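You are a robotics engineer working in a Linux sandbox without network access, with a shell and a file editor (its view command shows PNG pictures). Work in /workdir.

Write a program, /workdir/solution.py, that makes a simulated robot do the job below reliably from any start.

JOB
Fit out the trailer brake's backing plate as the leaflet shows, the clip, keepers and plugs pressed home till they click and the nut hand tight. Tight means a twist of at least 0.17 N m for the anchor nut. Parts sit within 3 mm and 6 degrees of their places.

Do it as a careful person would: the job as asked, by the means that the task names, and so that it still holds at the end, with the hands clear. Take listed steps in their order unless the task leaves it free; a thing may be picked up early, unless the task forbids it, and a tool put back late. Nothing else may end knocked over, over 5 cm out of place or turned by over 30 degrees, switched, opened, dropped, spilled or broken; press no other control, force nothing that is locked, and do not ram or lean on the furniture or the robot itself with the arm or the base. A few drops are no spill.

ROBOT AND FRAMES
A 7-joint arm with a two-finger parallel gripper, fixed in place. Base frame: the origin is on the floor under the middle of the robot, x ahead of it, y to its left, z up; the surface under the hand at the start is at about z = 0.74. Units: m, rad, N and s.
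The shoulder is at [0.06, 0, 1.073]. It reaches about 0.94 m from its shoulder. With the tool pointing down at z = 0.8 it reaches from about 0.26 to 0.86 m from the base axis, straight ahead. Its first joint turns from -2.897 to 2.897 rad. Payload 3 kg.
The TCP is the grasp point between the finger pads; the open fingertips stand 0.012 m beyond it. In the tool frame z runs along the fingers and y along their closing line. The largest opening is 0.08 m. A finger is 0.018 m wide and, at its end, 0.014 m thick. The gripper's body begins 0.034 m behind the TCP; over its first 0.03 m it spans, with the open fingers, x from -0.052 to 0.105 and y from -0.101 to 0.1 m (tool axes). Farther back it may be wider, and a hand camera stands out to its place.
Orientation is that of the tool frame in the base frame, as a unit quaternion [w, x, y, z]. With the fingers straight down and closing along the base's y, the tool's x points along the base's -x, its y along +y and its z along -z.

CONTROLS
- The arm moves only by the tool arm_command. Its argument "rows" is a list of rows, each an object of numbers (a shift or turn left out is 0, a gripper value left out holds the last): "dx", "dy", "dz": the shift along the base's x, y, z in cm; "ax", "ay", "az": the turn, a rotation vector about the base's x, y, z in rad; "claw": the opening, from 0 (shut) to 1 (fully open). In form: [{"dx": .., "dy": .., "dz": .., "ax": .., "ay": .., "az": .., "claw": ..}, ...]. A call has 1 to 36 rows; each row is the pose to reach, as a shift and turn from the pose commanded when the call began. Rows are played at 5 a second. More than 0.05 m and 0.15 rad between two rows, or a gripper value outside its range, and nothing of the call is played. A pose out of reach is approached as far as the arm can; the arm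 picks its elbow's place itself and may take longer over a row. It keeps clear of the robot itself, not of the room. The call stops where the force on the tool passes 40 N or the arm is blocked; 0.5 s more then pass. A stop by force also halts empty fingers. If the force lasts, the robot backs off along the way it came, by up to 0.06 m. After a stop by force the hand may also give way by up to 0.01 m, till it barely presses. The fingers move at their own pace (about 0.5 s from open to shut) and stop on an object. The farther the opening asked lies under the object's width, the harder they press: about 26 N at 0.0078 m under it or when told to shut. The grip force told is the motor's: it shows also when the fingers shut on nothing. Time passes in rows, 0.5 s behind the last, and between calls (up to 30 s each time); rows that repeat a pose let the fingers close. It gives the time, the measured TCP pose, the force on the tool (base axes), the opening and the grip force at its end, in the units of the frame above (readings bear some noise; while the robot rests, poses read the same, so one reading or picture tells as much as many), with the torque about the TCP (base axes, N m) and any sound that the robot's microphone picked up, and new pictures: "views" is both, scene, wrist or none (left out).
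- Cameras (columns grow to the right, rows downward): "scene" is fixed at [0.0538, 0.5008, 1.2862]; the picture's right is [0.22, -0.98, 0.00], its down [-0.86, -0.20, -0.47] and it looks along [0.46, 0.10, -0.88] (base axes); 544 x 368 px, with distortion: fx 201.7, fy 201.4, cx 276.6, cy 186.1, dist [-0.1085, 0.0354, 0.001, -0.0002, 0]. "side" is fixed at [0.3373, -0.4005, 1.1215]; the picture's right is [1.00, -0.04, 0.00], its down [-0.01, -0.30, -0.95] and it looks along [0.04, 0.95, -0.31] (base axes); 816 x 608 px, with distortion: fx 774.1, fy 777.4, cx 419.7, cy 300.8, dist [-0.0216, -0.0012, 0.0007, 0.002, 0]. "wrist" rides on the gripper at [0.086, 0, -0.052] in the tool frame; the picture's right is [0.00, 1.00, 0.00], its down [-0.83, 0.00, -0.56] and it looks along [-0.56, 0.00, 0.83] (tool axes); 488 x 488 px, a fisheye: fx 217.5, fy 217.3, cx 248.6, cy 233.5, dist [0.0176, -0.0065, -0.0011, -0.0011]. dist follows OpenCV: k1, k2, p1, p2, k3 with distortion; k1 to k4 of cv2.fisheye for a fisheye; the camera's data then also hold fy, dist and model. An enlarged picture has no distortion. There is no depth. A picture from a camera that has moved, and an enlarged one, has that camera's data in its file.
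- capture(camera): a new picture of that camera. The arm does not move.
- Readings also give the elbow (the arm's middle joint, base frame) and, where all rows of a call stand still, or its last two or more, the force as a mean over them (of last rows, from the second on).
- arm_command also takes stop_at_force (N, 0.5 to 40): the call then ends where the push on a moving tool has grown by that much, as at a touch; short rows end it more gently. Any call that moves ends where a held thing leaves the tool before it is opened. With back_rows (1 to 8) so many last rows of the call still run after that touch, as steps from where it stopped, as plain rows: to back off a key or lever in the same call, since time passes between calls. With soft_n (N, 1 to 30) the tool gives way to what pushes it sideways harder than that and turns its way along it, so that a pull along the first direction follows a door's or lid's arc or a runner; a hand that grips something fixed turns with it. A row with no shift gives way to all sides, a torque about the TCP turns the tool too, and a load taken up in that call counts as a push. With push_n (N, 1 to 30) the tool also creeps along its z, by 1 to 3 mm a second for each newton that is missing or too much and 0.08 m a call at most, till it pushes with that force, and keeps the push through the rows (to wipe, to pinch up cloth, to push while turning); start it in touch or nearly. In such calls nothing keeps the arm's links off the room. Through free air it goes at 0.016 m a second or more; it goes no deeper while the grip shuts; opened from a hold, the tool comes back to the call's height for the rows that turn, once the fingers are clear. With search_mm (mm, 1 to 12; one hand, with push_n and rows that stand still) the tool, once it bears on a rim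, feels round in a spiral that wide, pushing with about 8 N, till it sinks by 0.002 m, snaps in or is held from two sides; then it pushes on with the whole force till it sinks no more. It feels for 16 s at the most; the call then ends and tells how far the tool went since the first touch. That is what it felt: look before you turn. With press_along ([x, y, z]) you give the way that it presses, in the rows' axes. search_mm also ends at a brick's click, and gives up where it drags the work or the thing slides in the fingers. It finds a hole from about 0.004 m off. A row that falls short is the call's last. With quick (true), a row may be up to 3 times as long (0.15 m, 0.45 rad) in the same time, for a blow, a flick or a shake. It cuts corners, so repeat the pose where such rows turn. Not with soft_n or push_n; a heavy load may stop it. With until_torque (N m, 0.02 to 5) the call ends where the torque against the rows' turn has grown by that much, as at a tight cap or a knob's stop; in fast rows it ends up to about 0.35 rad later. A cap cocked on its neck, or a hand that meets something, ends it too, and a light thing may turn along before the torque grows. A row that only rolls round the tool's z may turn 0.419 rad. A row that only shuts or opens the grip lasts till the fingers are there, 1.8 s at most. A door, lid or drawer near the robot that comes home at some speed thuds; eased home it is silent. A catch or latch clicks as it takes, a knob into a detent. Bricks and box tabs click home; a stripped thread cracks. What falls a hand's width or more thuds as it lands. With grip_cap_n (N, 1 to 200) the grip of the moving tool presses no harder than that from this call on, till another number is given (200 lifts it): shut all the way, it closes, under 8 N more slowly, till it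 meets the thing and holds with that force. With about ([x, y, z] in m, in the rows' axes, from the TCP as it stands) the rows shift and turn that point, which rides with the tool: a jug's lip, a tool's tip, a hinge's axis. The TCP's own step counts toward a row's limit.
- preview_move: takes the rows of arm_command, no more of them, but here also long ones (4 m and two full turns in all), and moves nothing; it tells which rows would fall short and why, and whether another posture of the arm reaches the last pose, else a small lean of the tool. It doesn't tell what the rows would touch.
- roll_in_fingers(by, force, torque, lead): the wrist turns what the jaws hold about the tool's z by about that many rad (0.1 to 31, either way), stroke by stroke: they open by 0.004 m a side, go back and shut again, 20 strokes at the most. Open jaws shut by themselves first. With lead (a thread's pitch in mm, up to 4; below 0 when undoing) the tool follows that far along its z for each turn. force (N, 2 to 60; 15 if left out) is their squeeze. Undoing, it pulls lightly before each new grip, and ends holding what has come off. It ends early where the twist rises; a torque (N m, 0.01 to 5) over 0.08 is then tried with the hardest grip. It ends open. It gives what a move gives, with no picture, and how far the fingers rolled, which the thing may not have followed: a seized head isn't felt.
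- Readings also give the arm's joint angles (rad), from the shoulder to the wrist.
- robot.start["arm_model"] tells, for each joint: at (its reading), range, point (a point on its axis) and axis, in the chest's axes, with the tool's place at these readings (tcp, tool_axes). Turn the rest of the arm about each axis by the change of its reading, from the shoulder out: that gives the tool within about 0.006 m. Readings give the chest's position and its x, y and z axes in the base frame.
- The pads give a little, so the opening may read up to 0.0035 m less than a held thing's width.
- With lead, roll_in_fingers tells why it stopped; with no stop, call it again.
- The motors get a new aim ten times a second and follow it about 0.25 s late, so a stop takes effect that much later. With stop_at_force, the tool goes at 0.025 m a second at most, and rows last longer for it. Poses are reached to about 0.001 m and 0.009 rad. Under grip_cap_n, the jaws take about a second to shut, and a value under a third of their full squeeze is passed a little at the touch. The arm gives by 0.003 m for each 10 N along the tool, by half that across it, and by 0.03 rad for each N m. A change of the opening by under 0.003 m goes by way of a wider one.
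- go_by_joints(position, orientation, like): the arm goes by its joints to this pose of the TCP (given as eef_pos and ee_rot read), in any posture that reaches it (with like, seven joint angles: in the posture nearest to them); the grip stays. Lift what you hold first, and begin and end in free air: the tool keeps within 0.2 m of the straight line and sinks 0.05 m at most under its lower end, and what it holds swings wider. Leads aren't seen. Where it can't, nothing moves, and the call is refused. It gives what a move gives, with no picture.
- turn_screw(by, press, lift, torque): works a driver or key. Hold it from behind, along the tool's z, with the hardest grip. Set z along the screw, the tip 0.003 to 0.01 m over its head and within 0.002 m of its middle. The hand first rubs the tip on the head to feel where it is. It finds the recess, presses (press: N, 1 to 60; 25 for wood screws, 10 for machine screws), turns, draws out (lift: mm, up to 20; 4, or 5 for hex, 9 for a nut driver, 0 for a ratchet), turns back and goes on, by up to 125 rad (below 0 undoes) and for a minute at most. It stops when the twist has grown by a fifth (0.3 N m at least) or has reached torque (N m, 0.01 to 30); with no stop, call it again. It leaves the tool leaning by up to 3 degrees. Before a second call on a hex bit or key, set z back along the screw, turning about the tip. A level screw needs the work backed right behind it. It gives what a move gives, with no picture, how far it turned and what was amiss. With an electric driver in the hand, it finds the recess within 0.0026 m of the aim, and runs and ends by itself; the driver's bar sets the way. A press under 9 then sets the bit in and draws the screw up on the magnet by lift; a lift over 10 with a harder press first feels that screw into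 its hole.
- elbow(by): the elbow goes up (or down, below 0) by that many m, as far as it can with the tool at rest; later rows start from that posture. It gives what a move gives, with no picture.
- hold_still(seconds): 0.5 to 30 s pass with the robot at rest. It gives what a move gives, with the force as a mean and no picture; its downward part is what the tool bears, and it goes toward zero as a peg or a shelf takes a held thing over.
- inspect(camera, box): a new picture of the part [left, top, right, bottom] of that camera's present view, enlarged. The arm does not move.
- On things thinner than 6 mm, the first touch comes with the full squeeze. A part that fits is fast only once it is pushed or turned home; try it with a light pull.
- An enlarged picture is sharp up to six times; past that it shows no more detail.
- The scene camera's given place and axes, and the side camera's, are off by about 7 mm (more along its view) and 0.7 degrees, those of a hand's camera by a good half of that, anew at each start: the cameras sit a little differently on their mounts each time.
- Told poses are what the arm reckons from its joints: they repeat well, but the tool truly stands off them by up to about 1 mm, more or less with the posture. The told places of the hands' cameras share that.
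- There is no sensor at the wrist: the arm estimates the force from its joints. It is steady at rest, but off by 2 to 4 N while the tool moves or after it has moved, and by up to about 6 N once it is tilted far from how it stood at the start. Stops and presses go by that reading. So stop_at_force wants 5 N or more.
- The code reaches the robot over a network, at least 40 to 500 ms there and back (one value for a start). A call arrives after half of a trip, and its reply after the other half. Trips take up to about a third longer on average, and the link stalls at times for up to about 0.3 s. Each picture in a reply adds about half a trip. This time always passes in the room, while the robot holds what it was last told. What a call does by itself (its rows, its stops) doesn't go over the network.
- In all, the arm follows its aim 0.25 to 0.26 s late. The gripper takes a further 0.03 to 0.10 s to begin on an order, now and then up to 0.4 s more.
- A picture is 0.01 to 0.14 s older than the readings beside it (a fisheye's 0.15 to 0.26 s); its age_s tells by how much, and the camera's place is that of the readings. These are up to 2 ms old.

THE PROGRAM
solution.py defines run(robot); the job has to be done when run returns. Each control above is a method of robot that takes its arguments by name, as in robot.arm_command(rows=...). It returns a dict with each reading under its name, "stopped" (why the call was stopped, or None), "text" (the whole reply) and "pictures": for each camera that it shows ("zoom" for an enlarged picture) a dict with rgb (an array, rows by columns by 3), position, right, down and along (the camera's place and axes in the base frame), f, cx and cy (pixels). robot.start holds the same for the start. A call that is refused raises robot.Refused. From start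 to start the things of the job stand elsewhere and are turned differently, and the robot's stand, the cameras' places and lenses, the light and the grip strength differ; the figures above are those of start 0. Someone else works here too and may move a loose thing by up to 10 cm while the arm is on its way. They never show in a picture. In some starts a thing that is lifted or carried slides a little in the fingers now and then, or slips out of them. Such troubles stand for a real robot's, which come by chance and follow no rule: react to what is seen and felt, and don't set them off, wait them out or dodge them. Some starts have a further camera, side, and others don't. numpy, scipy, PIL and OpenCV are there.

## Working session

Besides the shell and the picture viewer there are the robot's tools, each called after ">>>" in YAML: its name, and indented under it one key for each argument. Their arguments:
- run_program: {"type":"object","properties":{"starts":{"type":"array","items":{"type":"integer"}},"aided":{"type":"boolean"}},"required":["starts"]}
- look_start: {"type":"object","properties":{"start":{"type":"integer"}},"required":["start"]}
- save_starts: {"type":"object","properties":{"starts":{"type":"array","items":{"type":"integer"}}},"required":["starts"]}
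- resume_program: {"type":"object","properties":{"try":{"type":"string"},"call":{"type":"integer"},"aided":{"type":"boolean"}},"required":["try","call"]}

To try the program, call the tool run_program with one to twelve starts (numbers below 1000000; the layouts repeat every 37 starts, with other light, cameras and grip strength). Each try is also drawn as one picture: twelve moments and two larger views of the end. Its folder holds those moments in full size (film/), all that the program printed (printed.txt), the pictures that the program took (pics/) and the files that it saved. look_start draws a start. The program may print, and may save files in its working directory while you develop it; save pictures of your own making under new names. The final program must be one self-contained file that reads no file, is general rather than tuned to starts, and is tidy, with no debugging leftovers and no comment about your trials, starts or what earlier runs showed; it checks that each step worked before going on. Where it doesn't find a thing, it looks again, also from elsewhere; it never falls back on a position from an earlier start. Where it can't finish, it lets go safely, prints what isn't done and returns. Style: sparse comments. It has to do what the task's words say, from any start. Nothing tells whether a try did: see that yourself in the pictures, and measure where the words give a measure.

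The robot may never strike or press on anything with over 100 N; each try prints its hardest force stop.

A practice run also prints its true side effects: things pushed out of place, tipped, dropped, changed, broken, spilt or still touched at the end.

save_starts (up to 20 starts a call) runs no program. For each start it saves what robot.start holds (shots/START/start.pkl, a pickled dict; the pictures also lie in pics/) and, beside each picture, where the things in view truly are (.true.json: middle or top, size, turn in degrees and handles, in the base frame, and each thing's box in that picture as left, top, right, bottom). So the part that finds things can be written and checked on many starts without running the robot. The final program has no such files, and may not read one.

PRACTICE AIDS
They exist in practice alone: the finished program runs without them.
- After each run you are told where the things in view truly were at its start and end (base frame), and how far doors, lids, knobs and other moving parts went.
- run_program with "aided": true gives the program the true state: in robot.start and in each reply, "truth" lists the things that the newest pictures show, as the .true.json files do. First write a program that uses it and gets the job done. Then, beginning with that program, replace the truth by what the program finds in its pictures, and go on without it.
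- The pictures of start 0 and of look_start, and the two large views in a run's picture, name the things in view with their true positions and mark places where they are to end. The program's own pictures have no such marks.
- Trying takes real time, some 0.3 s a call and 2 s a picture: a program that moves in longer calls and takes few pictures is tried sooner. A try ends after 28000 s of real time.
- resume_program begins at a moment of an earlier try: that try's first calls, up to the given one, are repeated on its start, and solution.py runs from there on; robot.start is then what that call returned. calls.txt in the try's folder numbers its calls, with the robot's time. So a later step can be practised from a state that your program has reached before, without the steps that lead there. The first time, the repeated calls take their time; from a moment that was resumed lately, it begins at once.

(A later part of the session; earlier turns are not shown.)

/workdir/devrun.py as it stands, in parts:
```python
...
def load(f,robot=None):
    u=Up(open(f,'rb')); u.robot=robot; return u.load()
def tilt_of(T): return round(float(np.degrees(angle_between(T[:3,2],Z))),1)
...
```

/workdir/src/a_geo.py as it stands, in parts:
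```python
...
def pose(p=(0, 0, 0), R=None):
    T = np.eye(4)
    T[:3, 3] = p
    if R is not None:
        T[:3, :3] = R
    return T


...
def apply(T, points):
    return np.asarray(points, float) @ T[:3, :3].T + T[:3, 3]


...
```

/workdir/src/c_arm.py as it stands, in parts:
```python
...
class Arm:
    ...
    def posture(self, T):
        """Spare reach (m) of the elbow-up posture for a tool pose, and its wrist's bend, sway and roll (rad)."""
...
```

```bash
cd /workdir && sed -i 's/stopped in row \([0-9]*\): the force on the tool changed by[^[]*/F\1 /' runs/011*/log.txt; awk '/===== 4/{f=1} f' runs/011_start1/log.txt | grep -v -E '^(eef_pos|ee_rot|force|opening|grip_force|joint|elbow|chest|time)' | cut -c1-200
```

```text
 123   185 ===== 4 brown shoe cpu 18.50
 127   193 examine brown shoe [('brown shoe', (0.85)), ('grey shoe', (0.59))] moved [-0.7 1.3 0.4] tilt 5.30 gap 0.08
 129   196 pregrasp 0.76 shift [-0.3 -0.2 -0.5] astray 0.59 tool tilt 5.30 hold [-0.0 -121.7 35.2] open 15.00
 132   201 gripped [0.1 0.4 0.7 -1.2 1.3 -6.0] 7.80 7.00 [1.5 -1.6 -0.8]
 135   205 in hand 0.59 [1.1 0.4 1.3 -3.3 -16.6 10.4] 7.80
 137   209 in hand 0.48 [-0.1 -0.0 0.9 -6.3 -2.6 -1.0] 7.80
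 138   209 sight [-0.5 0.3 -0.6 0.3 0.1 -0.6]
 141   212 aligned [-0.1 -0.2 0.5 3.9 -0.9 -1.2] early 0
 142   218 inserted [-0.1 0.4 0.3 3.9 -0.9 -1.2] F24 [0.5 -2.4 -4.0]
 145   221 check 0.49 [-0.0 0.2 -0.1 3.4 1.8 -3.3]
 145   221 ===== 5 grey shoe cpu 20.44
 149   231 examine grey shoe [('grey shoe', (0.86))] moved [5.2 1.1 0.2] tilt 0.50 gap 0.17
 151   235 pregrasp 0.78 shift [-0.1 -0.1 -0.0] astray 0.16 tool tilt 11.60 hold [-5.2 121.7 36.5] open 15.00
 154   240 gripped [0.0 0.4 -0.8 1.6 0.7 4.8] 8.20 7.00 [2.5 0.8 -1.2]
 157   244 in hand 0.58 [-0.7 -0.4 0.1 1.0 8.6 10.9] 8.20
 159   251 in hand 0.50 [-0.2 -0.8 2.0 17.2 5.7 8.7] 8.20
 160   251 sight [0.5 -0.6 -0.3 0.1 -0.2 0.3]
 163   254 aligned [0.1 0.2 -0.3 0.3 -0.7 -6.6] early 0
 164   259 inserted [-0.0 -0.3 0.7 -1.0 3.5 2.2] None [0.6 0.8 -3.6]
 167   263 check 0.55 [0.2 -0.7 -0.5 -7.1 -5.4 3.2]
 167   263 ===== 6 plug cpu 22.07
 171   269 examine plug [('plug', (0.75)), ('seat', (0.17)), ('nut', (0.2))] moved [-0.2 -0.3 0.6] tilt 0.00 gap 0.57
 173   274 pregrasp 0.75 shift [0.2 0.2 -0.4] astray 0.05 tool tilt 0.00 hold [0.0 -0.0 11.5] open 29.90
 176   278 gripped [0.2 0.3 0.4 3.5 -2.6 -0.9] 20.70 21.90 [2.1 0.0 -1.4]
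 179   282 in hand 0.55 [-0.0 0.1 1.6 0.0 -1.5 -0.0] 20.70
 181   287 in hand 0.60 [0.1 0.1 -0.1 -0.0 0.7 -0.0] 20.70
 182   287 sight [-0.1 0.0 -0.3 -0.6 -1.6 -0.2]
 185   290 aligned [-0.3 0.2 -0.0 -0.4 -1.4 -3.3] early 0
 186   293 inserted [0.1 0.3 4.7 1.6 -1.8 5.0] F10 [0.3 0.6 -1.2]
 189   295 in hand 0.59 [0.0 -0.0 -0.0 -0.1 -2.7 -0.0] 20.70
 190   295 sight [0.2 0.2 -0.0 -0.4 -1.3 -0.4]
 193   298 aligned [-0.1 0.1 0.0 2.4 0.3 -3.2] early 0
 194   301 inserted [0.1 0.4 5.1 -1.6 1.2 2.6] F11 [1.2 -2.2 -0.7]
 197   303 in hand 0.56 [0.0 -0.0 -0.0 -0.1 0.5 -0.0] 20.70
 198   303 sight [-0.2 0.2 -0.2 -0.6 -1.2 -0.2]
 201   307 aligned [0.2 -0.1 -0.0 -0.0 0.0 -3.5] early 0
 202   309 inserted [0.2 0.4 4.4 1.9 -0.4 4.7] F11 [1.5 -0.2 -2.2]
 203   311 pressed 12 [0.0 0.5 3.4 1.9 -0.4 4.7] None [-2.7 -2.9 8.8] []
 204   314 pressed 20 [0.2 0.6 -0.2 -0.5 -1.9 4.7] None [-6.2 -5.7 17.9] ['heard: snap']
 207   318 check 0.62 [-0.2 0.4 -0.0 -0.5 -0.7 -0.0]
 207   318 ===== 7 plug cpu 24.39
 211   325 examine plug [('plug', (0.77)), ('seat', (0.09)), ('nut', (0.07))] moved [-0.1 -0.3 0.4] tilt 0.00 gap 0.24
 213   331 pregrasp 0.67 shift [0.3 0.8 -0.8] astray 0.42 tool tilt 0.00 hold [-0.0 -0.0 11.5] open 29.90
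 216   337 gripped [-0.2 -0.1 -0.1 -1.9 -3.1 -0.5] 20.70 21.90 [1.2 -0.7 -0.8]
 219   340 in hand 0.60 [-0.3 0.0 0.2 0.0 -1.2 0.0] 20.70
 221   345 in hand 0.55 [0.5 0.1 -0.4 -0.1 2.4 -0.0] 20.70
 222   345 sight [-0.2 -0.1 -0.3 -1.9 -1.2 -0.4]
 225   348 aligned [0.2 -0.3 0.3 -1.1 -1.4 -3.1] early 0
 226   351 inserted [-0.1 0.2 5.1 6.1 -0.9 5.9] F10 [1.5 -1.8 -0.1]
 229   353 in hand 0.57 [0.0 0.0 0.0 -0.1 0.0 0.0] 20.70
 230   353 sight [0.1 0.1 -0.1 -1.8 -1.3 -0.6]
 233   356 aligned [0.6 0.3 0.2 3.3 -1.7 2.9] early 0
 234   359 inserted [-0.4 0.1 4.5 3.3 -1.7 2.9] F11 [1.9 -0.1 -1.8]
 235   361 pressed 12 [-0.4 0.1 3.6 3.3 -1.7 2.9] F7 [0.4 -1.4 -0.8] []
 236   364 pressed 20 [0.1 0.3 -0.2 4.3 0.0 2.9] None [-6.1 -0.6 10.7] ['heard: snap']
 239   367 check 0.63 [-0.1 0.3 0.1 0.9 0.2 0.0]
 239   367 ===== 8 adjuster cpu 26.72
 243   375 examine adjuster [('adjuster', (0.64))] moved [-0.3 -0.4 0.2] tilt 90.00 gap 0.19
 245   377 pregrasp 0.56 shift [0.5 -1.0 -0.8] astray 1.41 tool tilt 0.00 hold [0.0 0.0 20.2] open 13.80
 248   382 gripped [0.5 0.2 0.5 1.0 -3.5 -5.6] 5.10 5.80 [0.7 -0.7 -0.9]
 251   386 in hand 0.57 [0.0 0.1 0.3 -3.2 -0.0 -0.2] 5.10
 253   391 in hand 0.62 [-0.2 0.1 0.1 1.9 -0.0 -2.0] 5.10
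 254   391 sight [-0.4 -0.4 -0.6 -0.8 -0.0 -0.8]
 257   394 aligned [0.1 -0.1 -0.1 -3.5 -4.6 -1.5] early 0
 258   398 inserted [0.2 0.5 0.2 -0.3 3.3 4.9] None [2.6 -2.3 1.4]
 261   402 check 0.44 [-0.2 -0.7 0.4 0.6 0.6 2.2]
 261   402 ===== 9 seat cpu 28.35
 265   410 examine seat [('seat', (0.73)), ('nut', (0.35))] moved [0.0 0.9 0.3] tilt 0.00 gap 0.48
 267   420 pregrasp 0.78 shift [0.1 -0.0 -0.3] astray 0.17 tool tilt 5.00 hold [-0.0 0.0 10.6] open 29.90
 270   425 gripped [-0.3 0.1 0.1 3.6 5.0 3.9] 20.70 21.90 [1.3 -0.2 0.3]
 273   428 in hand 0.66 [0.1 0.0 0.5 0.1 -15.4 -0.0] 20.70
 273   428 set down [-288.5 -52.5 2.1] tool 4.00 part 0.10
 275   436   down [-0.2 0.2 -0.6 1.8 -2.8 2.9] None
 281   445 examine seat [('seat', (0.75)), ('nut', (0.35))] moved [0.5 -0.0 0.7] tilt 0.00 gap 0.65
 283   447 pregrasp 0.74 shift [-0.2 -0.3 -0.6] astray 0.63 tool tilt 0.00 hold [0.0 0.0 10.6] open 29.90
 286   452 gripped [-0.2 -0.2 -0.8 -3.1 -0.1 1.7] 20.70 21.90 [2.3 -1.1 -1.9]
 289   456 in hand 0.59 [-0.2 0.2 -0.3 -0.0 -20.4 -0.0] 20.70
 291   462 in hand 0.48 [-0.5 -0.0 0.2 -0.0 -11.8 -0.0] 20.70
 292   462 sight [-0.1 0.6 -0.6 -0.1 -1.2 0.1]
 295   465 aligned [0.0 -0.1 0.1 -3.8 0.2 -2.8] early 0
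 296   469 inserted [0.3 0.4 0.8 -1.8 -0.5 5.4] None [0.5 -1.5 2.9]
 299   473 check 0.42 [0.7 0.4 -0.0 0.2 0.9 0.0]
 299   473 ===== 10 seat cpu 34.69
 303   481 examine seat [('seat', (0.77)), ('nut', (0.38))] moved [0.5 0.4 0.7] tilt 0.00 gap 0.66
 305   487 pregrasp 0.70 shift [-0.2 -0.3 -0.4] astray 0.50 tool tilt 20.00 hold [-0.0 -0.0 9.0] open 29.90
 308   492 gripped [-0.3 -0.5 -0.4 3.7 0.5 -3.5] 20.70 21.90 [1.8 -0.8 -0.2]
 311   496 in hand 0.40 [-0.1 -0.2 -0.4 -0.3 6.1 0.1] 20.70
 311   496 set down [-287.6 -54.4 3.5] tool 16.00 part 4.40
 313   504   down [0.0 -0.5 -0.6 -4.5 0.5 2.3] None
 319   514 examine seat [('seat', (0.75)), ('nut', (0.37))] moved [-0.1 0.9 0.4] tilt 0.00 gap 0.38
 321   516 pregrasp 0.77 shift [-0.2 0.1 0.0] astray 0.13 tool tilt 0.00 hold [0.0 -0.0 10.6] open 29.90
 324   522 gripped [0.1 0.4 -0.0 -2.1 0.1 -4.2] 20.70 21.90 [2.5 -0.3 -1.0]
 327   526 in hand 0.65 [0.2 0.2 0.1 -0.1 -20.8 -0.0] 20.70
 329   532 in hand 0.50 [-0.4 0.0 0.3 -0.1 -2.3 -0.0] 20.70
 330   532 sight [0.4 0.0 0.1 -0.7 -0.0 -1.2]
 333   535 aligned [0.6 0.4 0.5 -1.0 -0.2 1.1] early 0
 334   538 inserted [0.2 0.1 25.3 -1.0 -0.2 1.1] F11 [2.0 -0.7 -2.4]
 337   541 in hand 0.50 [-0.3 0.0 0.2 -0.0 -2.0 -0.0] 20.70
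 338   541 sight [0.3 -0.0 -0.2 -1.2 -0.3 -0.8]
 341   544 aligned [0.0 -0.3 -0.7 0.9 1.4 1.2] early 0
 342   548 inserted [-0.1 0.0 0.3 0.9 1.4 1.2] None [0.7 -1.9 0.7]
 345   552 check 0.35 [-1.1 -0.1 0.3 -0.5 -1.3 -0.0]
 345   552 ===== 11 red spring cpu 42.53
 349   558 examine red spring [('red spring', (0.83))] moved [-0.1 -0.4 0.6] tilt 0.00 gap 0.59
 351   560 pregrasp 0.78 shift [-0.2 0.2 -0.4] astray 0.27 tool tilt 0.00 hold [0.0 -0.0 2.0] open 24.90
 354   565 gripped [0.1 -0.3 -0.3 -2.2 -4.7 -5.2] 16.80 16.90 [1.7 -0.9 -2.2]
 357   569 in hand 0.49 [0.4 0.1 -0.1 0.2 -3.9 -0.0] 16.80
 359   573 in hand 0.55 [0.0 -0.0 0.1 0.2 -2.4 0.0] 16.80
 360   573 sight [-0.2 0.2 0.1 0.7 -0.2 1.7]
 363   576 aligned [-0.3 -0.8 -0.1 -2.1 2.2 -1.3] early 0
 364   580 inserted [0.3 0.3 1.0 5.0 -2.1 -1.3] None [1.9 -2.0 3.1]
 367   584 check 0.36 [-0.2 0.8 0.7 -0.1 -0.0 -0.0]
 367   584 ===== 12 red spring cpu 44.10
 371   591 examine red spring [('red spring', (0.79))] moved [0.1 -0.1 0.3] tilt 0.00 gap 0.27
 373   593 pregrasp 0.72 shift [-0.3 -0.2 -0.4] astray 0.26 tool tilt 0.00 hold [0.0 0.0 10.0] open 24.90
 376   598 gripped [0.1 -0.2 0.8 1.9 -0.9 -2.1] 16.00 16.90 [0.3 -2.0 -2.8]
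 379   602 in hand 0.58 [-0.2 0.2 0.6 -0.0 -7.5 -0.0] 16.00
 381   605 in hand 0.61 [0.3 0.2 -0.2 0.1 -2.5 0.0] 16.00
 382   605 sight [0.2 -0.1 0.0 -0.4 -1.0 -0.9]
 385   608 aligned [-0.3 -0.8 0.1 4.0 0.7 4.1] early 0
 386   612 inserted [-0.1 0.2 1.7 -1.6 2.8 5.9] None [0.1 -2.4 3.9]
 389   616 in hand 0.63 [-0.1 -0.0 -0.0 0.2 -3.6 0.0] 16.00
 390   616 sight [0.2 -0.1 0.2 0.8 -0.1 0.6]
 393   619 aligned [0.3 -0.3 -0.1 1.0 3.5 0.8] early 0
 394   624 inserted [0.2 0.4 1.8 -0.6 -4.6 0.9] None [0.7 -1.8 1.3]
 397   627 in hand 0.63 [-0.0 -0.0 0.0 0.2 -3.0 0.0] 16.00
 398   627 sight [0.2 0.1 0.1 0.5 0.3 0.6]
 401   630 aligned [0.5 0.1 0.1 3.7 5.0 0.7] early 0
 402   634 inserted [-0.3 0.3 1.8 3.0 -1.3 0.8] None [2.6 -2.5 1.9]
 405   637 in hand 0.64 [0.0 -0.0 -0.0 0.2 -3.2 0.0] 16.00
 406   637 sight [0.3 0.0 0.2 1.1 0.3 1.1]
 409   641 aligned [-0.0 0.1 0.8 4.3 -1.2 -1.3] early 0
 410   645 inserted [-0.3 0.3 1.9 4.3 -1.2 -1.3] F19 [0.8 -1.6 0.1]
 411   647 set down [-264.5 -131.8 9.6] tool 2.00 part 0.90
 413   654   down [0.8 0.2 0.6 -2.2 1.9 -2.2] None
 419   664 examine red spring [('red spring', (0.81))] moved [-0.0 0.2 0.4] tilt 0.00 gap 0.36
 421   666 pregrasp 0.78 shift [-0.4 -0.3 -0.7] astray 0.34 tool tilt 0.00 hold [0.0 0.0 2.0] open 24.90
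 424   672 gripped [0.1 0.4 0.6 -1.7 -4.2 -3.4] 16.80 16.90 [1.5 -0.8 -1.2]
 427   675 in hand 0.54 [0.3 0.1 0.6 0.0 -1.4 -0.0] 16.80
 429   679 in hand 0.57 [0.1 0.1 -0.0 -0.0 -1.3 -0.0] 16.80
 430   679 sight [0.4 0.0 -0.4 -0.8 -1.1 -0.1]
 433   683 aligned [1.0 0.6 0.0 -0.8 0.0 -3.5] early 0
 434   687 inserted [0.0 0.2 1.6 -0.5 -4.4 5.4] None [1.6 -2.3 2.4]
 437   690 in hand 0.58 [0.1 0.0 -0.1 -0.1 -1.4 -0.0] 16.80
 438   690 sight [0.3 0.0 -0.2 -1.0 -1.0 0.2]
 441   693 aligned [0.4 0.0 -0.1 0.2 1.2 -3.4] early 0
 442   697 inserted [0.5 -0.2 1.6 0.2 1.2 -3.4] None [0.9 -1.5 3.6]
 445   700 in hand 0.57 [0.1 0.0 -0.1 -0.1 -1.1 -0.0] 16.40
 446   700 sight [0.3 0.1 -0.5 -0.9 -1.0 0.4]
 448   703 aligned [0.1 -0.2 -0.1 0.8 1.8 -3.5] early 0
 449   707 inserted [-0.3 0.4 1.9 1.8 -0.8 7.3] None [-0.1 0.2 1.2]
 452   710 in hand 0.58 [0.1 0.0 -0.0 -0.1 -1.1 -0.0] 16.40
 453   710 sight [0.2 0.1 -0.2 -0.6 -0.8 0.3]
 455   712 aligned [0.2 -0.1 -0.1 0.3 0.2 -3.4] early 0
 456   717 inserted [0.1 0.6 1.7 2.1 -0.5 5.5] None [0.9 -2.2 2.6]
 457   719 set down [-264.7 -132.0 1.7] tool 1.00 part 1.40
 459   725   down [0.0 0.5 0.0 4.8 -3.0 0.4] None
 465   734 examine red spring [('red spring', (0.81))] moved [-0.3 0.3 0.2] tilt 0.00 gap 0.18
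 467   736 pregrasp 0.81 shift [-0.5 -0.2 -0.6] astray 0.08 tool tilt 0.00 hold [0.0 0.0 2.0] open 24.90
 470   742 gripped [-0.2 0.0 -0.3 5.2 -5.9 1.1] 16.80 16.90 [1.7 -1.3 -1.6]
 473   745 in hand 0.56 [0.3 0.1 0.0 -0.0 4.7 -0.0] 16.80
 475   749 in hand 0.58 [0.2 0.1 -0.1 0.0 -0.5 -0.0] 16.80
 476   749 sight [0.3 -0.4 -0.3 -1.0 -1.2 0.5]
 479   752 aligned [-0.0 -0.1 0.0 4.3 3.3 -1.0] early 0
 480   757 inserted [0.5 -0.2 1.1 -5.8 -5.5 -1.0] None [0.9 -2.2 2.7]
 483   760 check 0.44 [0.2 0.6 0.2 0.6 0.2 0.0]
 483   760 ===== 13 keeper cpu 50.45
 487   766 examine keeper [('keeper', (0.74))] moved [-0.5 -0.4 -0.3] tilt 0.00 gap -0.29
 489   769 pregrasp 0.73 shift [-0.1 -0.5 -0.5] astray 0.54 tool tilt 0.00 hold [-0.0 0.0 8.6] open 29.90
 492   774 gripped [-0.5 0.6 -0.2 -2.3 -0.9 6.7] 21.10 21.90 [1.8 -2.5 -1.5]
 495   778 in hand 0.54 [0.2 0.1 0.1 0.0 9.0 0.0] 21.10
 497   781 in hand 0.59 [0.2 0.2 0.0 0.2 -16.6 -0.0] 21.10
 498   781 sight [0.0 0.5 -0.4 0.1 -0.2 0.5]
 501   784 aligned [0.1 0.5 -0.3 -6.0 1.8 -1.3] early 0
 502   787 inserted [-0.4 0.4 6.7 -6.0 1.8 -1.3] F8 [1.1 -2.2 -1.9]
 503   789 pressed 12 [-0.2 0.0 2.4 -6.0 1.8 0.7] None [-2.4 -3.4 2.2] []
 504   791 pressed 20 [-0.0 0.0 -0.1 -4.1 -2.2 -1.3] None [-7.0 -7.2 15.7] ['heard: snap']
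 507   795 check 0.40 [-0.9 0.5 1.4 -0.3 1.1 0.0]
 507   795 ===== 14 keeper cpu 52.00
 511   803 examine keeper [('keeper', (0.82))] moved [0.1 0.0 0.8] tilt 180.00 gap 0.82
 513   810 pregrasp 0.85 shift [0.1 0.6 -0.6] astray 0.86 tool tilt 20.00 hold [3.1 0.0 9.4] open 29.90
 516   815 gripped [-0.4 -0.1 -0.1 2.2 5.7 -6.2] 21.10 21.90 [1.0 -1.2 -1.7]
 519   818 in hand 0.71 [0.2 0.1 0.4 -0.1 -16.5 0.0] 21.10
 519   818 set down [-353.5 -134.4 3.9] tool 53.00 part 107.90
 522   831   down [-0.5 0.3 -0.8 1.5 1.5 0.6] None
 528   842 examine keeper [('keeper', (0.36))] moved [10.2 -8.3 1.5] tilt 47.70 gap 1.43
 548   856 stock 17 washer [170.0 -124.7] 0 q0.88; keeper [-331.2 -129.0] 180 q0.78; nut [193.0 -179.5] 15 q0.67
 552   866 examine keeper [('keeper', (0.8))] moved [-0.3 -0.8 1.1] tilt 180.00 gap 1.01
 554   870 pregrasp 0.88 shift [0.3 -0.0 -0.6] astray 0.36 tool tilt 50.00 hold [-6.3 0.0 9.3] open 29.90
 557   876 gripped [-0.6 0.1 -0.3 0.5 1.7 4.2] 21.10 21.90 [0.4 -2.4 -2.8]
 560   879 in hand 0.78 [-0.9 0.1 0.0 0.0 -10.0 0.0] 21.10
 560   879 set down [-320.3 -124.2 4.4] tool 31.00 part 98.40
 562   888   down [-0.2 -0.1 -0.6 -4.4 3.0 2.4] None
 568   898 examine keeper [('keeper', (0.72))] moved [0.8 -0.2 0.2] tilt 90.00 gap 0.18
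 570   904 pregrasp 0.80 shift [0.1 0.1 -0.7] astray 0.15 tool tilt 50.00 hold [-0.3 -0.0 7.2] open 29.90
 573   909 gripped [0.3 0.2 -0.2 6.8 4.7 5.4] 21.10 21.90 [2.3 -1.2 -1.6]
 576   913 in hand 0.57 [-0.9 -0.2 -0.3 -0.0 0.1 0.0] 21.10
 576   913 set down [-326.7 -127.6 4.4] tool 31.00 part 9.00
 578   921   down [0.3 0.4 -1.4 -0.1 2.9 -4.7] None
 584   931 examine keeper [('keeper', (0.72))] moved [0.6 -0.4 0.0] tilt 0.00 gap 0.00
 586   932 pregrasp 0.74 shift [-0.8 0.5 -0.6] astray 0.33 tool tilt 0.00 hold [-0.0 0.0 8.6] open 29.90
 589   938 gripped [0.4 0.2 1.1 -4.1 0.3 -1.6] 20.70 21.90 [1.5 -1.6 -0.1]
 592   941 in hand 0.58 [-0.3 0.1 1.7 0.0 13.6 -0.0] 20.70
 594   946 in hand 0.59 [0.3 0.0 -0.3 0.1 -2.3 -0.0] 20.70
 595   946 sight [0.5 -0.2 0.1 0.4 -0.3 0.2]
 598   949 aligned [0.1 -0.1 -0.3 6.0 -3.2 0.2] early 0
 599   952 inserted [-0.1 0.1 1.9 -2.0 -1.6 0.2] F11 [0.5 0.1 -1.5]
 602   955 check 0.50 [-0.6 -0.4 1.2 0.2 1.5 0.0]
 602   955 ===== 15 washer cpu 61.67
 606   961 examine washer [('washer', (0.83))] moved [-0.3 -0.1 0.6] tilt 0.00 gap 0.60
 608   964 pregrasp 0.81 shift [0.2 0.5 -0.2] astray 0.31 tool tilt 0.00 hold [0.0 0.0 4.0] open 51.90
 611   969 gripped [-0.0 0.5 0.2 -1.2 0.7 0.9] 42.50 43.90 [0.8 -0.7 -2.3]
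 614   973 in hand 0.60 [0.6 -0.1 0.8 0.8 -7.9 -0.0] 42.50
 616   978 in hand 0.52 [0.1 0.1 -0.0 0.7 -0.8 0.0] 42.50
 617   978 sight [0.2 0.9 -0.1 0.1 -0.0 -0.5]
 620   981 aligned [0.2 0.9 -0.0 0.6 3.3 -5.4] early 0
 621   984 inserted [0.1 -0.1 0.3 2.5 2.7 2.8] None [1.7 -1.1 0.8]
 624   988 check 0.47 [1.0 0.2 0.6 -1.5 -1.7 -0.0]
 624   988 ===== 16 nut cpu 63.01
 628   995 examine nut [('nut', (0.66))] moved [0.3 0.6 -1.7] tilt 0.00 gap 0.53
 630   997 pregrasp 0.68 shift [-0.1 0.1 -0.2] astray 0.20 tool tilt 0.00 hold [-0.0 0.0 7.5] open 30.20
 633  1002 gripped [0.3 -0.1 0.4 -0.3 -0.8 -4.1] 21.50 22.20 [1.1 -1.3 -0.8]
 636  1006 in hand 0.61 [0.7 0.1 1.1 0.0 -4.9 -0.2] 21.50
 638  1011 in hand 0.45 [-0.1 0.1 -0.0 -0.1 -3.7 -0.0] 21.50
 639  1011 sight [0.3 0.2 0.3 0.9 -2.4 -0.0]
 642  1015 aligned [-0.7 -0.2 -0.1 -7.0 4.8 -3.4] early 0
 643  1017 inserted [1.2 0.5 7.9 -1.3 -1.5 2.6] F10 [1.8 -1.4 -1.2]
 644  1056 rolled [0.7 0.6 5.4 40.1 5.7 -3080.7] time: 1056.3
mean force: [0.88, -0.92, -2.34]
wrist_torque: [0.11, 0.32, 0.12]
fingers rolled: 12.497
strokes: 5
 646  1104 rolled [1.7 0.3 2.2 51.2 8.6 -3016.4] time: 1104.0
mean force: [0.84, -0.48, -2.11]
wrist_torque: [0.07, 0.3, 0.04]
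fingers rolled: 12.497
strokes: 5
 648  1152 rolled [1.8 0.5 -0.3 49.8 0.1 -2958.5] time: 1151.7
mean force: [0.33, -1.14, -2.33]
wrist_torque: [0.15, 0.24, -0.06]
fingers rolled: 12.497
strokes: 5
 650  1164 rolled [1.5 0.2 -0.5 -49.4 5.9 2936.8] time: 1163.7
mean force: [2.21, -1.42, -1.62]
wrist_torque: [0.13, 0.32, 0.03]
fingers rolled: 0.192
strokes: 2
stopped: the twist at the wrist rose to the torque asked for
 654  1167 check 0.27 [0.9 0.4 0.7 -0.4 -0.2 -0.1]
 654  1167 done
```

```bash
cd /workdir && awk '/===== 3/{f=1} /===== 4/{f=0} /===== 6/{f=1} f' runs/011_start0/log.txt | grep -v -E 'pregrasp|gripped|aligned' | cut -c1-170 | head -90
```

```text
 100   163 ===== 3 clip cpu 16.79
 104   171 examine clip [('plug', (0.04)), ('seat', (0.44)), ('clip', (0.74)), ('nut', (0.37))] moved [0.5 -0.7 0.7] tilt 180.00 gap 0.78
 113   193 in hand 0.54 [-0.4 -0.0 0.5 -0.0 -1.2 -0.0] 17.00
 113   193 set down [-257.9 -141.9 5.6] tool 28.00 part 91.90
 115   201   down [0.4 0.2 0.2 1.6 5.4 0.8] None
 121   212 examine clip [('plug', (0.13)), ('seat', (0.34)), ('clip', (0.69)), ('nut', (0.41))] moved [-0.7 1.6 0.5] tilt 87.00 gap 0.27
 129   229 in hand 0.50 [-0.1 0.1 -0.0 -0.1 27.5 0.1] 17.00
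 129   229 set down [-333.4 -146.6 4.5] tool 37.00 part 9.60
 131   239   down [-0.2 -0.0 -1.0 -5.0 2.0 1.0] None
 137   250 examine clip [('plug', (0.15)), ('seat', (0.42)), ('clip', (0.75)), ('nut', (0.41))] moved [-0.6 0.4 0.3] tilt 0.00 gap 0.30
 145   263 in hand 0.31 [0.6 -0.1 1.0 -0.0 -8.5 -0.0] 17.00
 147   267 in hand 0.32 [0.6 0.0 2.1 -0.1 -6.6 -0.0] 16.60
 148   267 sight [-0.0 -0.3 -0.3 1.0 0.8 -0.2] post [0.6 -59.6 0.0]
 150   272 inserted [0.2 -0.7 1.5 1.7 2.1 0.8] F13 [0.6 -1.3 2.3]
 153   275 check 0.31 [-0.4 0.3 0.5 0.3 0.5 0.0]
 196   356 ===== 6 plug cpu 28.29
 200   364 examine plug [('plug', (0.69)), ('seat', (0.23)), ('nut', (0.21))] moved [-0.2 -0.4 -0.2] tilt 90.00 gap -0.21
 202   374 travel failed stopped in row 9: the arm was blocked (hand on something outside); the commanded pose is now the measured one
 206   384 examine plug [('plug', (0.63)), ('seat', (0.09)), ('nut', (0.15))] moved [0.3 0.1 -0.0] tilt 90.00 gap -0.04
 214   401 in hand 0.56 [0.1 0.0 -0.4 -0.0 -4.1 -0.1] 20.50
 214   401 set down [-289.8 -50.2 2.9] tool 1.00 part 88.80
 216   409   down [-0.6 -0.1 -0.7 -3.6 0.3 -4.5] None
 222   419 examine plug [('plug', (0.62)), ('seat', (0.13)), ('nut', (0.26))] moved [-0.3 -0.1 0.4] tilt 90.00 gap 0.38
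 230   434 in hand 0.40 [-0.4 -0.1 -0.2 -0.0 2.1 -0.1] 20.80
 230   434 set down [-312.9 -128.0 4.6] tool 53.00 part 6.90
 232   444   down [0.1 -0.5 -0.1 0.1 -1.8 5.7] None
 238   456 examine plug [('plug', (0.71)), ('seat', (0.34)), ('nut', (0.37))] moved [-0.7 -0.2 0.1] tilt 0.00 gap 0.06
 246   470 in hand 0.57 [-0.8 -0.1 -0.1 -0.1 4.5 -0.0] 20.50
 247   474 travel failed stopped in row 18: the held thing left the tool; the commanded pose is now the measured one
 247   474 lost plug
 251   483 examine plug [('plug', (0.64)), ('seat', (0.06)), ('nut', (0.22))] moved [0.1 -0.1 0.0] tilt 90.00 gap -0.18
 259   498 in hand 0.40 [-0.3 -0.1 0.5 -0.0 -1.7 -0.0] 20.80
 259   498 set down [-265.2 -136.6 5.0] tool 53.00 part 7.10
 261   510   down [-0.6 0.3 -0.3 -2.8 -1.8 1.8] None
 267   524 examine plug [('plug', (0.76)), ('seat', (0.3)), ('nut', (0.33))] moved [-0.6 -0.0 1.0] tilt 0.00 gap 0.97
 275   538 in hand 0.59 [-0.8 -0.0 0.3 -0.1 -0.1 0.0] 20.50
 277   542 in hand 0.59 [-0.2 0.0 0.1 -0.2 0.1 -0.0] 20.50
 278   542 sight [0.6 -0.2 0.8 -0.2 -1.7 -0.6]
 282   549 inserted [-0.7 0.3 5.3 -3.3 1.4 1.2] F9 [1.2 0.4 0.3]
 285   551 in hand 0.60 [0.1 -0.0 -0.1 -0.1 -0.8 0.0] 20.50
 286   551 sight [0.6 -0.1 0.7 -0.1 -1.6 -0.8]
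 290   558 inserted [-0.1 -0.4 5.4 7.6 -4.6 1.6] F9 [0.1 -1.0 1.0]
 293   560 in hand 0.60 [-0.2 -0.1 0.0 0.3 -38.8 0.0] 20.80
 294   560 sight [0.6 -0.2 0.7 -0.2 -2.0 -0.7]
 297   565 inserted [-0.3 -0.3 5.5 3.9 2.5 -0.5] F8 [0.8 -1.8 2.1]
 300   568 in hand 0.59 [-0.1 -0.0 -0.0 0.1 -10.6 0.0] 20.50
 301   568 sight [0.4 -0.1 0.6 0.0 -1.9 -1.0]
 305   574 inserted [-0.5 0.1 6.0 -4.7 -9.8 -0.8] F8 [0.8 -0.8 1.8]
 306   575 set down [-287.3 -51.9 9.8] tool 2.00 part 0.90
 308   582   down [-0.4 0.1 0.4 -3.6 -0.6 1.0] None
 314   592 examine plug [('plug', (0.73)), ('seat', (0.32)), ('nut', (0.34))] moved [0.3 -0.1 1.1] tilt 0.00 gap 1.11
 322   607 in hand 0.58 [-1.6 -0.0 -0.7 -0.0 -7.4 0.0] 20.80
 324   611 in hand 0.60 [-0.1 -0.0 0.1 -0.1 -2.0 -0.0] 20.80
 325   611 sight [0.7 -0.1 0.5 -0.1 -2.0 -0.9]
 329   618 inserted [-0.8 0.2 5.7 -3.4 -1.4 1.2] F8 [1.4 -2.5 0.2]
 332   620 in hand 0.60 [0.0 0.0 -0.0 -0.1 0.0 -0.0] 20.80
 333   620 sight [0.5 -0.3 0.5 -0.2 -1.7 -0.7]
 335   624 inserted [-0.4 0.4 6.0 1.5 3.4 0.9] F8 [0.4 -0.6 2.6]
 338   626 in hand 0.61 [-0.0 0.0 -0.0 -0.1 -1.9 -0.0] 20.80
 339   626 sight [0.5 -0.3 0.7 -0.5 -2.6 -0.9]
 341   631 inserted [-0.5 0.5 5.6 -2.7 0.8 0.9] F9 [-0.2 -1.5 1.4]
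 344   633 in hand 0.60 [-0.1 -0.0 -0.0 -0.1 -11.1 0.0] 20.80
 345   633 sight [0.6 -0.2 0.7 -0.1 -1.7 -0.9]
 347   637 inserted [-0.6 0.3 5.3 -2.9 -1.1 0.7] F8 [0.0 -0.5 2.7]
 348   638 set down [-286.7 -51.7 8.8] tool 2.00 part 0.70
 350   645   down [0.8 0.2 0.3 -4.5 -4.3 -3.9] None
 356   656 examine plug [('plug', (0.72)), ('seat', (0.33)), ('nut', (0.37))] moved [0.6 0.0 1.1] tilt 0.00 gap 1.12
 364   670 in hand 0.62 [-0.4 -0.0 -0.1 -0.1 -4.1 -0.0] 20.80
 366   674 in hand 0.58 [-0.1 0.0 0.1 -0.3 -0.2 -0.0] 20.80
 367   674 sight [0.8 -0.3 0.5 -0.1 -1.9 -1.0]
 371   680 inserted [-0.6 0.2 5.9 1.7 0.5 0.3] F8 [-0.2 -2.1 -0.1]
 374   682 in hand 0.62 [-0.0 0.0 -0.1 -0.2 -24.4 0.0] 20.80
 375   682 sight [0.7 -0.2 0.6 -0.3 -2.0 -0.6]
 379   689 inserted [-0.3 0.2 5.4 1.7 2.6 2.5] F9 [-0.7 -1.0 1.6]
 382   691 in hand 0.61 [-0.0 0.0 -0.1 -0.2 -18.9 0.0] 20.80
 383   691 sight [0.8 -0.2 0.6 -0.1 -1.7 -1.0]
 387   698 inserted [-0.5 0.2 5.4 -0.9 1.4 0.9] F8 [0.9 -0.1 1.8]
 390   700 in hand 0.59 [-0.1 -0.1 0.0 -0.2 -4.4 -0.0] 20.80
 391   700 sight [0.6 -0.4 0.6 -0.4 -2.3 -0.6]
 395   707 inserted [-0.2 0.6 5.3 -3.5 -5.3 3.2] F8 [1.9 -1.7 2.1]
 396   708 set down [-287.8 -52.0 9.3] tool 2.00 part 1.00
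 398   715   down [0.4 0.3 -0.0 -2.2 3.2 -0.8] None
 404   725 examine plug [('plug', (0.76)), ('seat', (0.29)), ('nut', (0.31))] moved [0.2 -0.3 0.5] tilt 0.00 gap 0.53
 411   740 lost plug
 431   756 stock 17 washer [170.4 -124.9] 0 q0.88; adjuster [386.2 -121.3] 89 q0.72; keeper [244.4 255.7] 0 q0.79; keeper [398.6 33.6] 0 q0.74; red spring [186.3 -21.6] 0
 435   770 examine plug [('plug', (0.74)), ('seat', (0.29)), ('nut', (0.32))] moved [0.5 -0.3 0.9] tilt 0.00 gap 0.86
 443   785 in hand 0.66 [-1.0 0.0 -0.6 0.1 0.1 0.0] 20.80
 445   788 in hand 0.60 [-0.1 -0.0 0.1 0.1 -1.2 -0.0] 20.80
 446   788 sight [0.7 -0.3 0.7 -0.0 -2.2 -1.1]
 450   795 inserted [-0.8 0.5 5.5 -1.9 3.8 5.7] F8 [1.4 -1.8 1.2]
```

```bash
cd /workdir && sed -n '197,204p;246,248p;410,412p' runs/011_start0/calls.log | cut -c1-300; grep -n -E "heard|left the tool|blocked|short" runs/011*/calls.log | cut -c1-60,150-330; grep -E "lost|stock" runs/011_start0/log.txt | cut -c1-420; cat runs/011_start0/printed.txt | tail -3
```

```text
197 359.80 arm_command {'rows': 12} [597.2 165.7 855.4] [1.4 -0.3 1.2] 0.08 0.1 [0.98, 0.49, -0.68, 2.15, 0.5, 0.66, -0.75] ['cmd', '[173.1 -253.6 14.8]', 'err', '[0.0 -0.1 -0.0]']
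198 359.80 inspect {'camera': 'wrist'}
199 364.00 arm_command {'rows': 16} [603.4 165.7 855.7] [0.2 -1.8 0.8] 0.08 0.0 [0.68, 0.42, -0.38, 2.15, 0.27, 0.61, -2.33] ['cmd', '[6.0 -0.2 0.0]', 'err', '[0.2 0.2 0.3]']
200 364.00 inspect {'camera': 'wrist'}
201 372.10 arm_command {'rows': 28} [605.3 161.6 875.8] [1.3 -3.2 2.2] 0.0298 0.0 [0.59, 0.67, -0.57, 1.75, 0.88, 1.5, -0.0] ['cmd', '[1.9 -3.2 19.7]', 'err', '[0.0 -0.9 0.4]']
202 374.50 arm_command {'rows': 9} [606.3 163.6 837.2] [4.2 -3.2 -1.6] 0.0298 0.0 [0.54, 0.82, -0.56, 1.65, 0.98, 1.62, 0.4] ['cmd', '[0.3 -0.5 -74.5]', 'err', '[0.7 2.5 35.9]', 'the wrist leant on something, up to 45 N', 'hardest press of base, trunk or arm so far: 41 N', 'stops so far: 1', 'stoppe
203 380.10 arm_command {'rows': 20} [586.4 451.0 854.8] [2.2 -1.2 -0.8] 0.08 0.0 [1.17, 0.8, -0.56, 1.59, 0.51, 0.91, 0.08] ['cmd', '[-21.6 287.4 18.4]', 'err', '[1.7 0.0 -0.8]', 'the wrist leant on something, up to 44 N', 'hardest press of base, trunk or arm so far: 41 N', 'stops so far: 1']
204 380.10 inspect {'camera': 'wrist'}
246 469.60 inspect {'camera': 'wrist'}
247 474.20 arm_command {'rows': 23} [181.4 553.0 856.7] [0.6 -2.0 0.0] 0.0 18.0 [1.42, 0.38, -0.06, 2.16, 0.04, 0.59, -0.64] ['cmd', '[247.7 -95.3 24.9]', 'err', '[-78.4 31.4 -0.4]', 'heard: thud', 'hardest press of base, trunk or arm so far: 41 N', 'stops so far: 1', 'stopped in row 18: the held th
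248 478.90 arm_command {'rows': 18} [597.3 164.4 855.2] [0.8 -0.2 1.1] 0.08 0.0 [0.74, 0.42, -0.44, 2.17, 0.31, 0.61, -0.97] ['cmd', '[416.8 -388.4 -1.4]', 'err', '[-0.9 -0.2 -0.1]', 'hardest press of base, trunk or arm so far: 41 N', 'stops so far: 1']
410 737.30 arm_command {'rows': 6} [81.4 652.2 782.4] [0.9 -1.7 -2.2] 0.0205 26.2 [0.62, 1.26, 1.14, 1.69, -1.28, 1.12, -0.96] ['cmd', '[0.0 0.0 12.0]', 'err', '[0.1 0.2 -0.5]', 'hardest press of base, trunk or arm so far: 41 N', 'stops so far: 1']
411 739.50 arm_command {'rows': 7} [80.7 651.7 832.4] [0.6 -1.2 -0.8] 0.0096 0.1 [0.58, 1.2, 1.21, 1.72, -1.23, 1.18, -0.97] ['cmd', '[0.0 0.0 50.0]', 'err', '[-0.7 -0.5 0.0]', 'hardest press of base, trunk or arm so far: 41 N', 'stops so far: 1']
412 742.40 arm_command {'rows': 11} [-54.7 747.2 1023.2] [0.4 -1.7 -1.2] 0.08 0.0 [1.28, 1.11, 1.13, 0.83, -0.98, 1.68, -0.34] ['cmd', '[-136.1 95.6 190.7]', 'err', '[0.7 -0.1 0.1]', 'hardest press of base, trunk or arm so far: 41 N', 'stops so far: 1']
runs/011_start0/calls.log:150:150 271.80 arm_command {'rows'09, 2.41, 0.05, 0.41, -1.46] ['cmd', '[0.1 -0.1 -15.3]', 'err', '[0.2 -0.7 2.5]', 'heard: snap', 'stopped in row 13: the force on the tool changed by as much ']
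runs/011_start0/calls.log:202:202 374.50 arm_command {'rows' 0.4] ['cmd', '[0.3 -0.5 -74.5]', 'err', '[0.7 2.5 35.9]', 'the wrist leant on something, up to 45 N', 'hardest press of base, trunk or arm so far: 41 N', 'stops so far: 1', 'stoppe
runs/011_start0/calls.log:247:247 474.20 arm_command {'rows'0.64] ['cmd', '[247.7 -95.3 24.9]', 'err', '[-78.4 31.4 -0.4]', 'heard: thud', 'hardest press of base, trunk or arm so far: 41 N', 'stops so far: 1', 'stopped in row 18: the held th
runs/011_start1/calls.log:120:120 181.90 arm_command {'rows'31, 2.07, -0.3, 0.57, -1.27] ['cmd', '[-0.1 -0.1 -15.5]', 'err', '[-0.2 -0.4 2.5]', 'heard: snap', 'stopped in row 14: the force on the tool changed by as much ']
runs/011_start1/calls.log:204:204 314.00 arm_command {'rows'0.38, 1.58, -0.43, 0.76, -1.96] ['cmd', '[0.0 0.0 -9.0]', 'err', '[0.2 0.1 5.4]', 'heard: snap']
runs/011_start1/calls.log:236:236 363.70 arm_command {'rows'0.3, 1.81, -0.34, 0.64, -1.42] ['cmd', '[0.0 0.0 -9.0]', 'err', '[0.5 0.2 5.2]', 'heard: snap']
runs/011_start1/calls.log:504:504 791.30 arm_command {'rows'0.42, 1.89, -0.41, 0.69, -2.07] ['cmd', '[0.0 0.0 -9.0]', 'err', '[0.2 0.0 6.5]', 'heard: snap']
runs/011_start1/calls.log:599:599 951.90 arm_command {'rows'27, 1.69, 0.26, 0.78, -2.96] ['cmd', '[-0.1 0.1 -13.3]', 'err', '[-0.1 0.1 2.9]', 'heard: snap', 'stopped in row 11: the force on the tool changed by as much ']
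  34    42 stock 17 grey shoe [297.0 24.4] 0 q0.80; brown shoe [-358.3 62.8] 2 q0.78; lever [-186.6 47.7] 1 q0.74; magnet [-289.1 -149.2] 0 q0.78; washer [170.0 -124.8] 0 q0.83; adjuster [385.9 -121.2] 89 q0.63; keeper [243.9 254.8] 0 q0.81; keeper [398.2 33.4] 0 q0.73; red spring [162.9 -192.7] 0 q0.77; red spring [185.9 -21.7] 0 q0.73; green spring [-355.9 -107.2] 0 q0.70; seat [214.9 109.9] 0 q0.78; seat [168.0 10
 247   474 lost plug
 411   740 lost plug
 431   756 stock 17 washer [170.4 -124.9] 0 q0.88; adjuster [386.2 -121.3] 89 q0.72; keeper [244.4 255.7] 0 q0.79; keeper [398.6 33.6] 0 q0.74; red spring [186.3 -21.6] 0 q0.78; red spring [163.3 -193.0] 0 q0.77; seat [215.5 110.5] 0 q0.75; seat [168.5 109.8] 9 q0.74; plug [-195.2 -72.8] 0 q0.72; plug [-287.6 -52.0] 0 q0.68; nut [276.7 -188.1] 28 q0.57
    raise Stuck(f"the {step.kind.name} could not be fitted")
sol.Stuck: the plug could not be fitted
```

View /workdir/runs/011_start1/film.png

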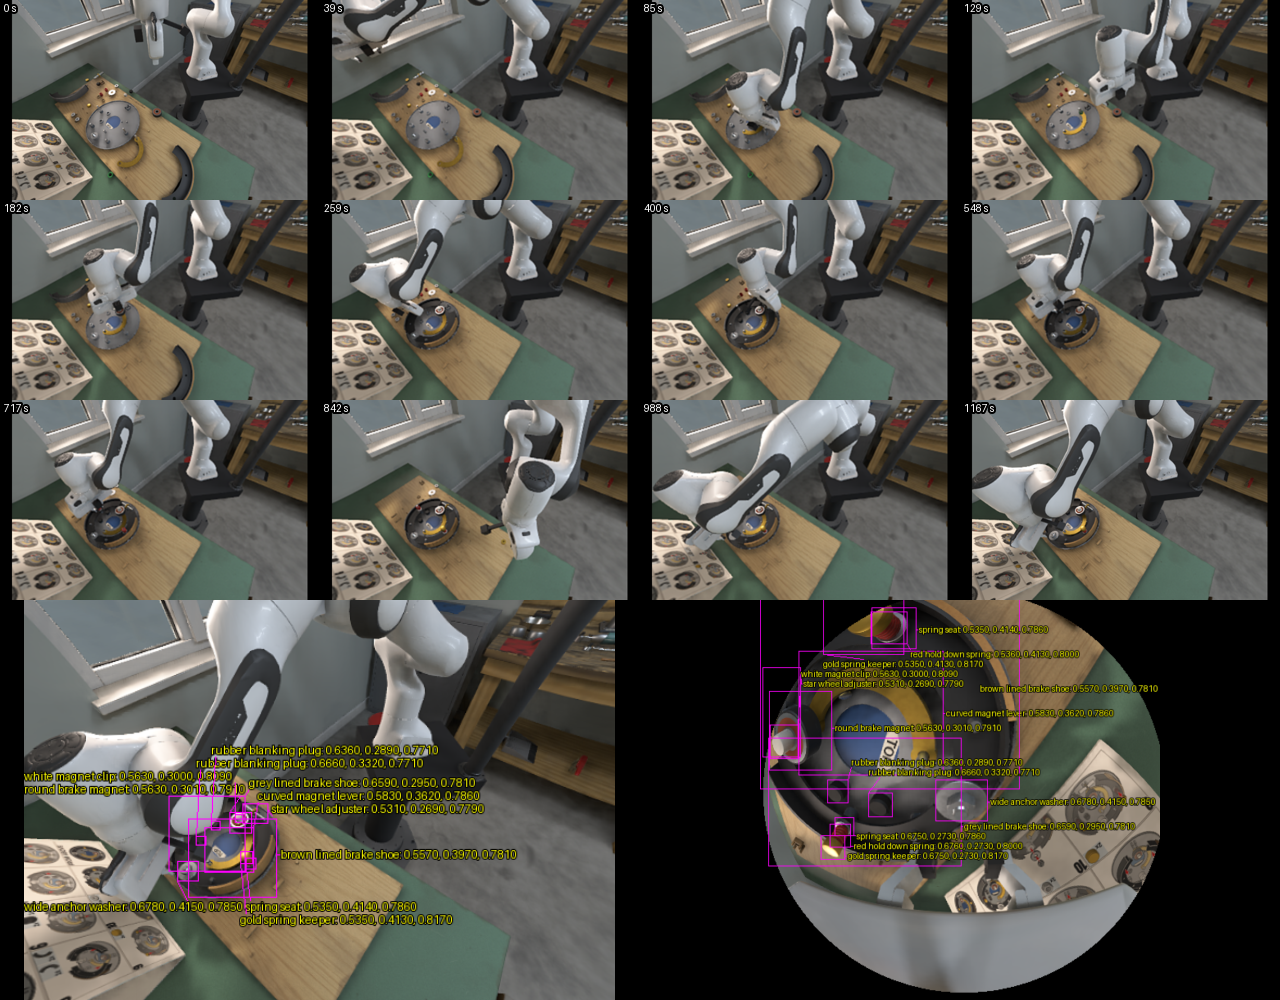

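```bash
cd /workdir && cat > t11.py <<'E'
from devrun import *
st=pickle.load(open('shots/0/start.pkl','rb')); m=st['arm_model']
print([k for k in m])
def fk(q):
    T=pose(st['chest position']); out=[]
    for a,p,q0,qq in zip(m['axis'],m['point'],m['at'],q):
        T=T@pose(p)@pose(R=rot(np.array(a)*(qq-q0)))@pose(-np.array(p)); out.append((apply(T,p),T[:3,:3]@a))
    return out,T@pose(m['tcp'],np.array(m['tool_axes']).T)
class R: start=st
arm=Arm(R)
d=load('runs/011_start0/keep/0200_examine.pkl')
for q in ([0.54,0.82,-0.56,1.65,0.98,1.62,0.4],[0.62,1.26,1.14,1.69,-1.28,1.12,-0.96],m['at']):
    J,T=fk(q)
    print('tcp',T[:3,3],tilt_of(T@FLIPPED),np.round(arm.posture(T),2))
    for k in (3,4,5,6): print(k,np.round(J[k][0],3),np.round(J[k][1],2),np.round(apply(inv(d['plate']),J[k][0]),3))
print(apply(inv(d['plate']),d['leaflet'][:3,3]))
E
python3 t11.py
```

```text
['at', 'range', 'point', 'axis', 'slides', 'tcp', 'tool_axes']
tcp [0.60662256 0.16656147 0.83710348] 50.2 [0.13 1.41 0.1  0.57]
3 [0.322 0.106 1.237] [-0.12  0.91 -0.39] [ 0.269 -0.267  0.477]
4 [0.654 0.064 1.032] [ 0.72 -0.19 -0.67] [ 0.533 -0.063  0.271]
5 [0.654 0.064 1.032] [0.5  0.81 0.31] [ 0.533 -0.063  0.271]
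6 [0.659 0.11  0.901] [-0.52  0.57 -0.64] [ 0.504 -0.026  0.14 ]
tcp [0.0812039  0.65343593 0.78581651] 0.3 [ 0.15  0.63  0.01 -1.6 ]
3 [0.27  0.242 1.137] [-0.47  0.18  0.87] [ 0.136 -0.207  0.376]
4 [0.132 0.58  0.992] [-0.51  0.74 -0.43] [-0.201 -0.065  0.231]
5 [0.132 0.58  0.992] [-0.82 -0.57  0.  ] [-0.201 -0.065  0.231]
6 [0.082 0.653 0.886] [-0.01  0.   -1.  ] [-0.288 -0.049  0.125]
tcp [0.3631 0.3216 1.0719] 0.0 [0.31 1.05 0.   0.81]
3 [ 0.044 -0.012  1.399] [-0.73  0.69 -0.01] [ 0.156 -0.547  0.638]
4 [0.302 0.258 1.279] [ 0.6   0.63 -0.5 ] [ 0.147 -0.173  0.518]
5 [0.302 0.258 1.279] [-0.72  0.69  0.  ] [ 0.147 -0.173  0.518]
6 [0.363 0.322 1.172] [-0.  0. -1.] [ 0.146 -0.085  0.411]
[-0.064   0.253  -0.0207]
```

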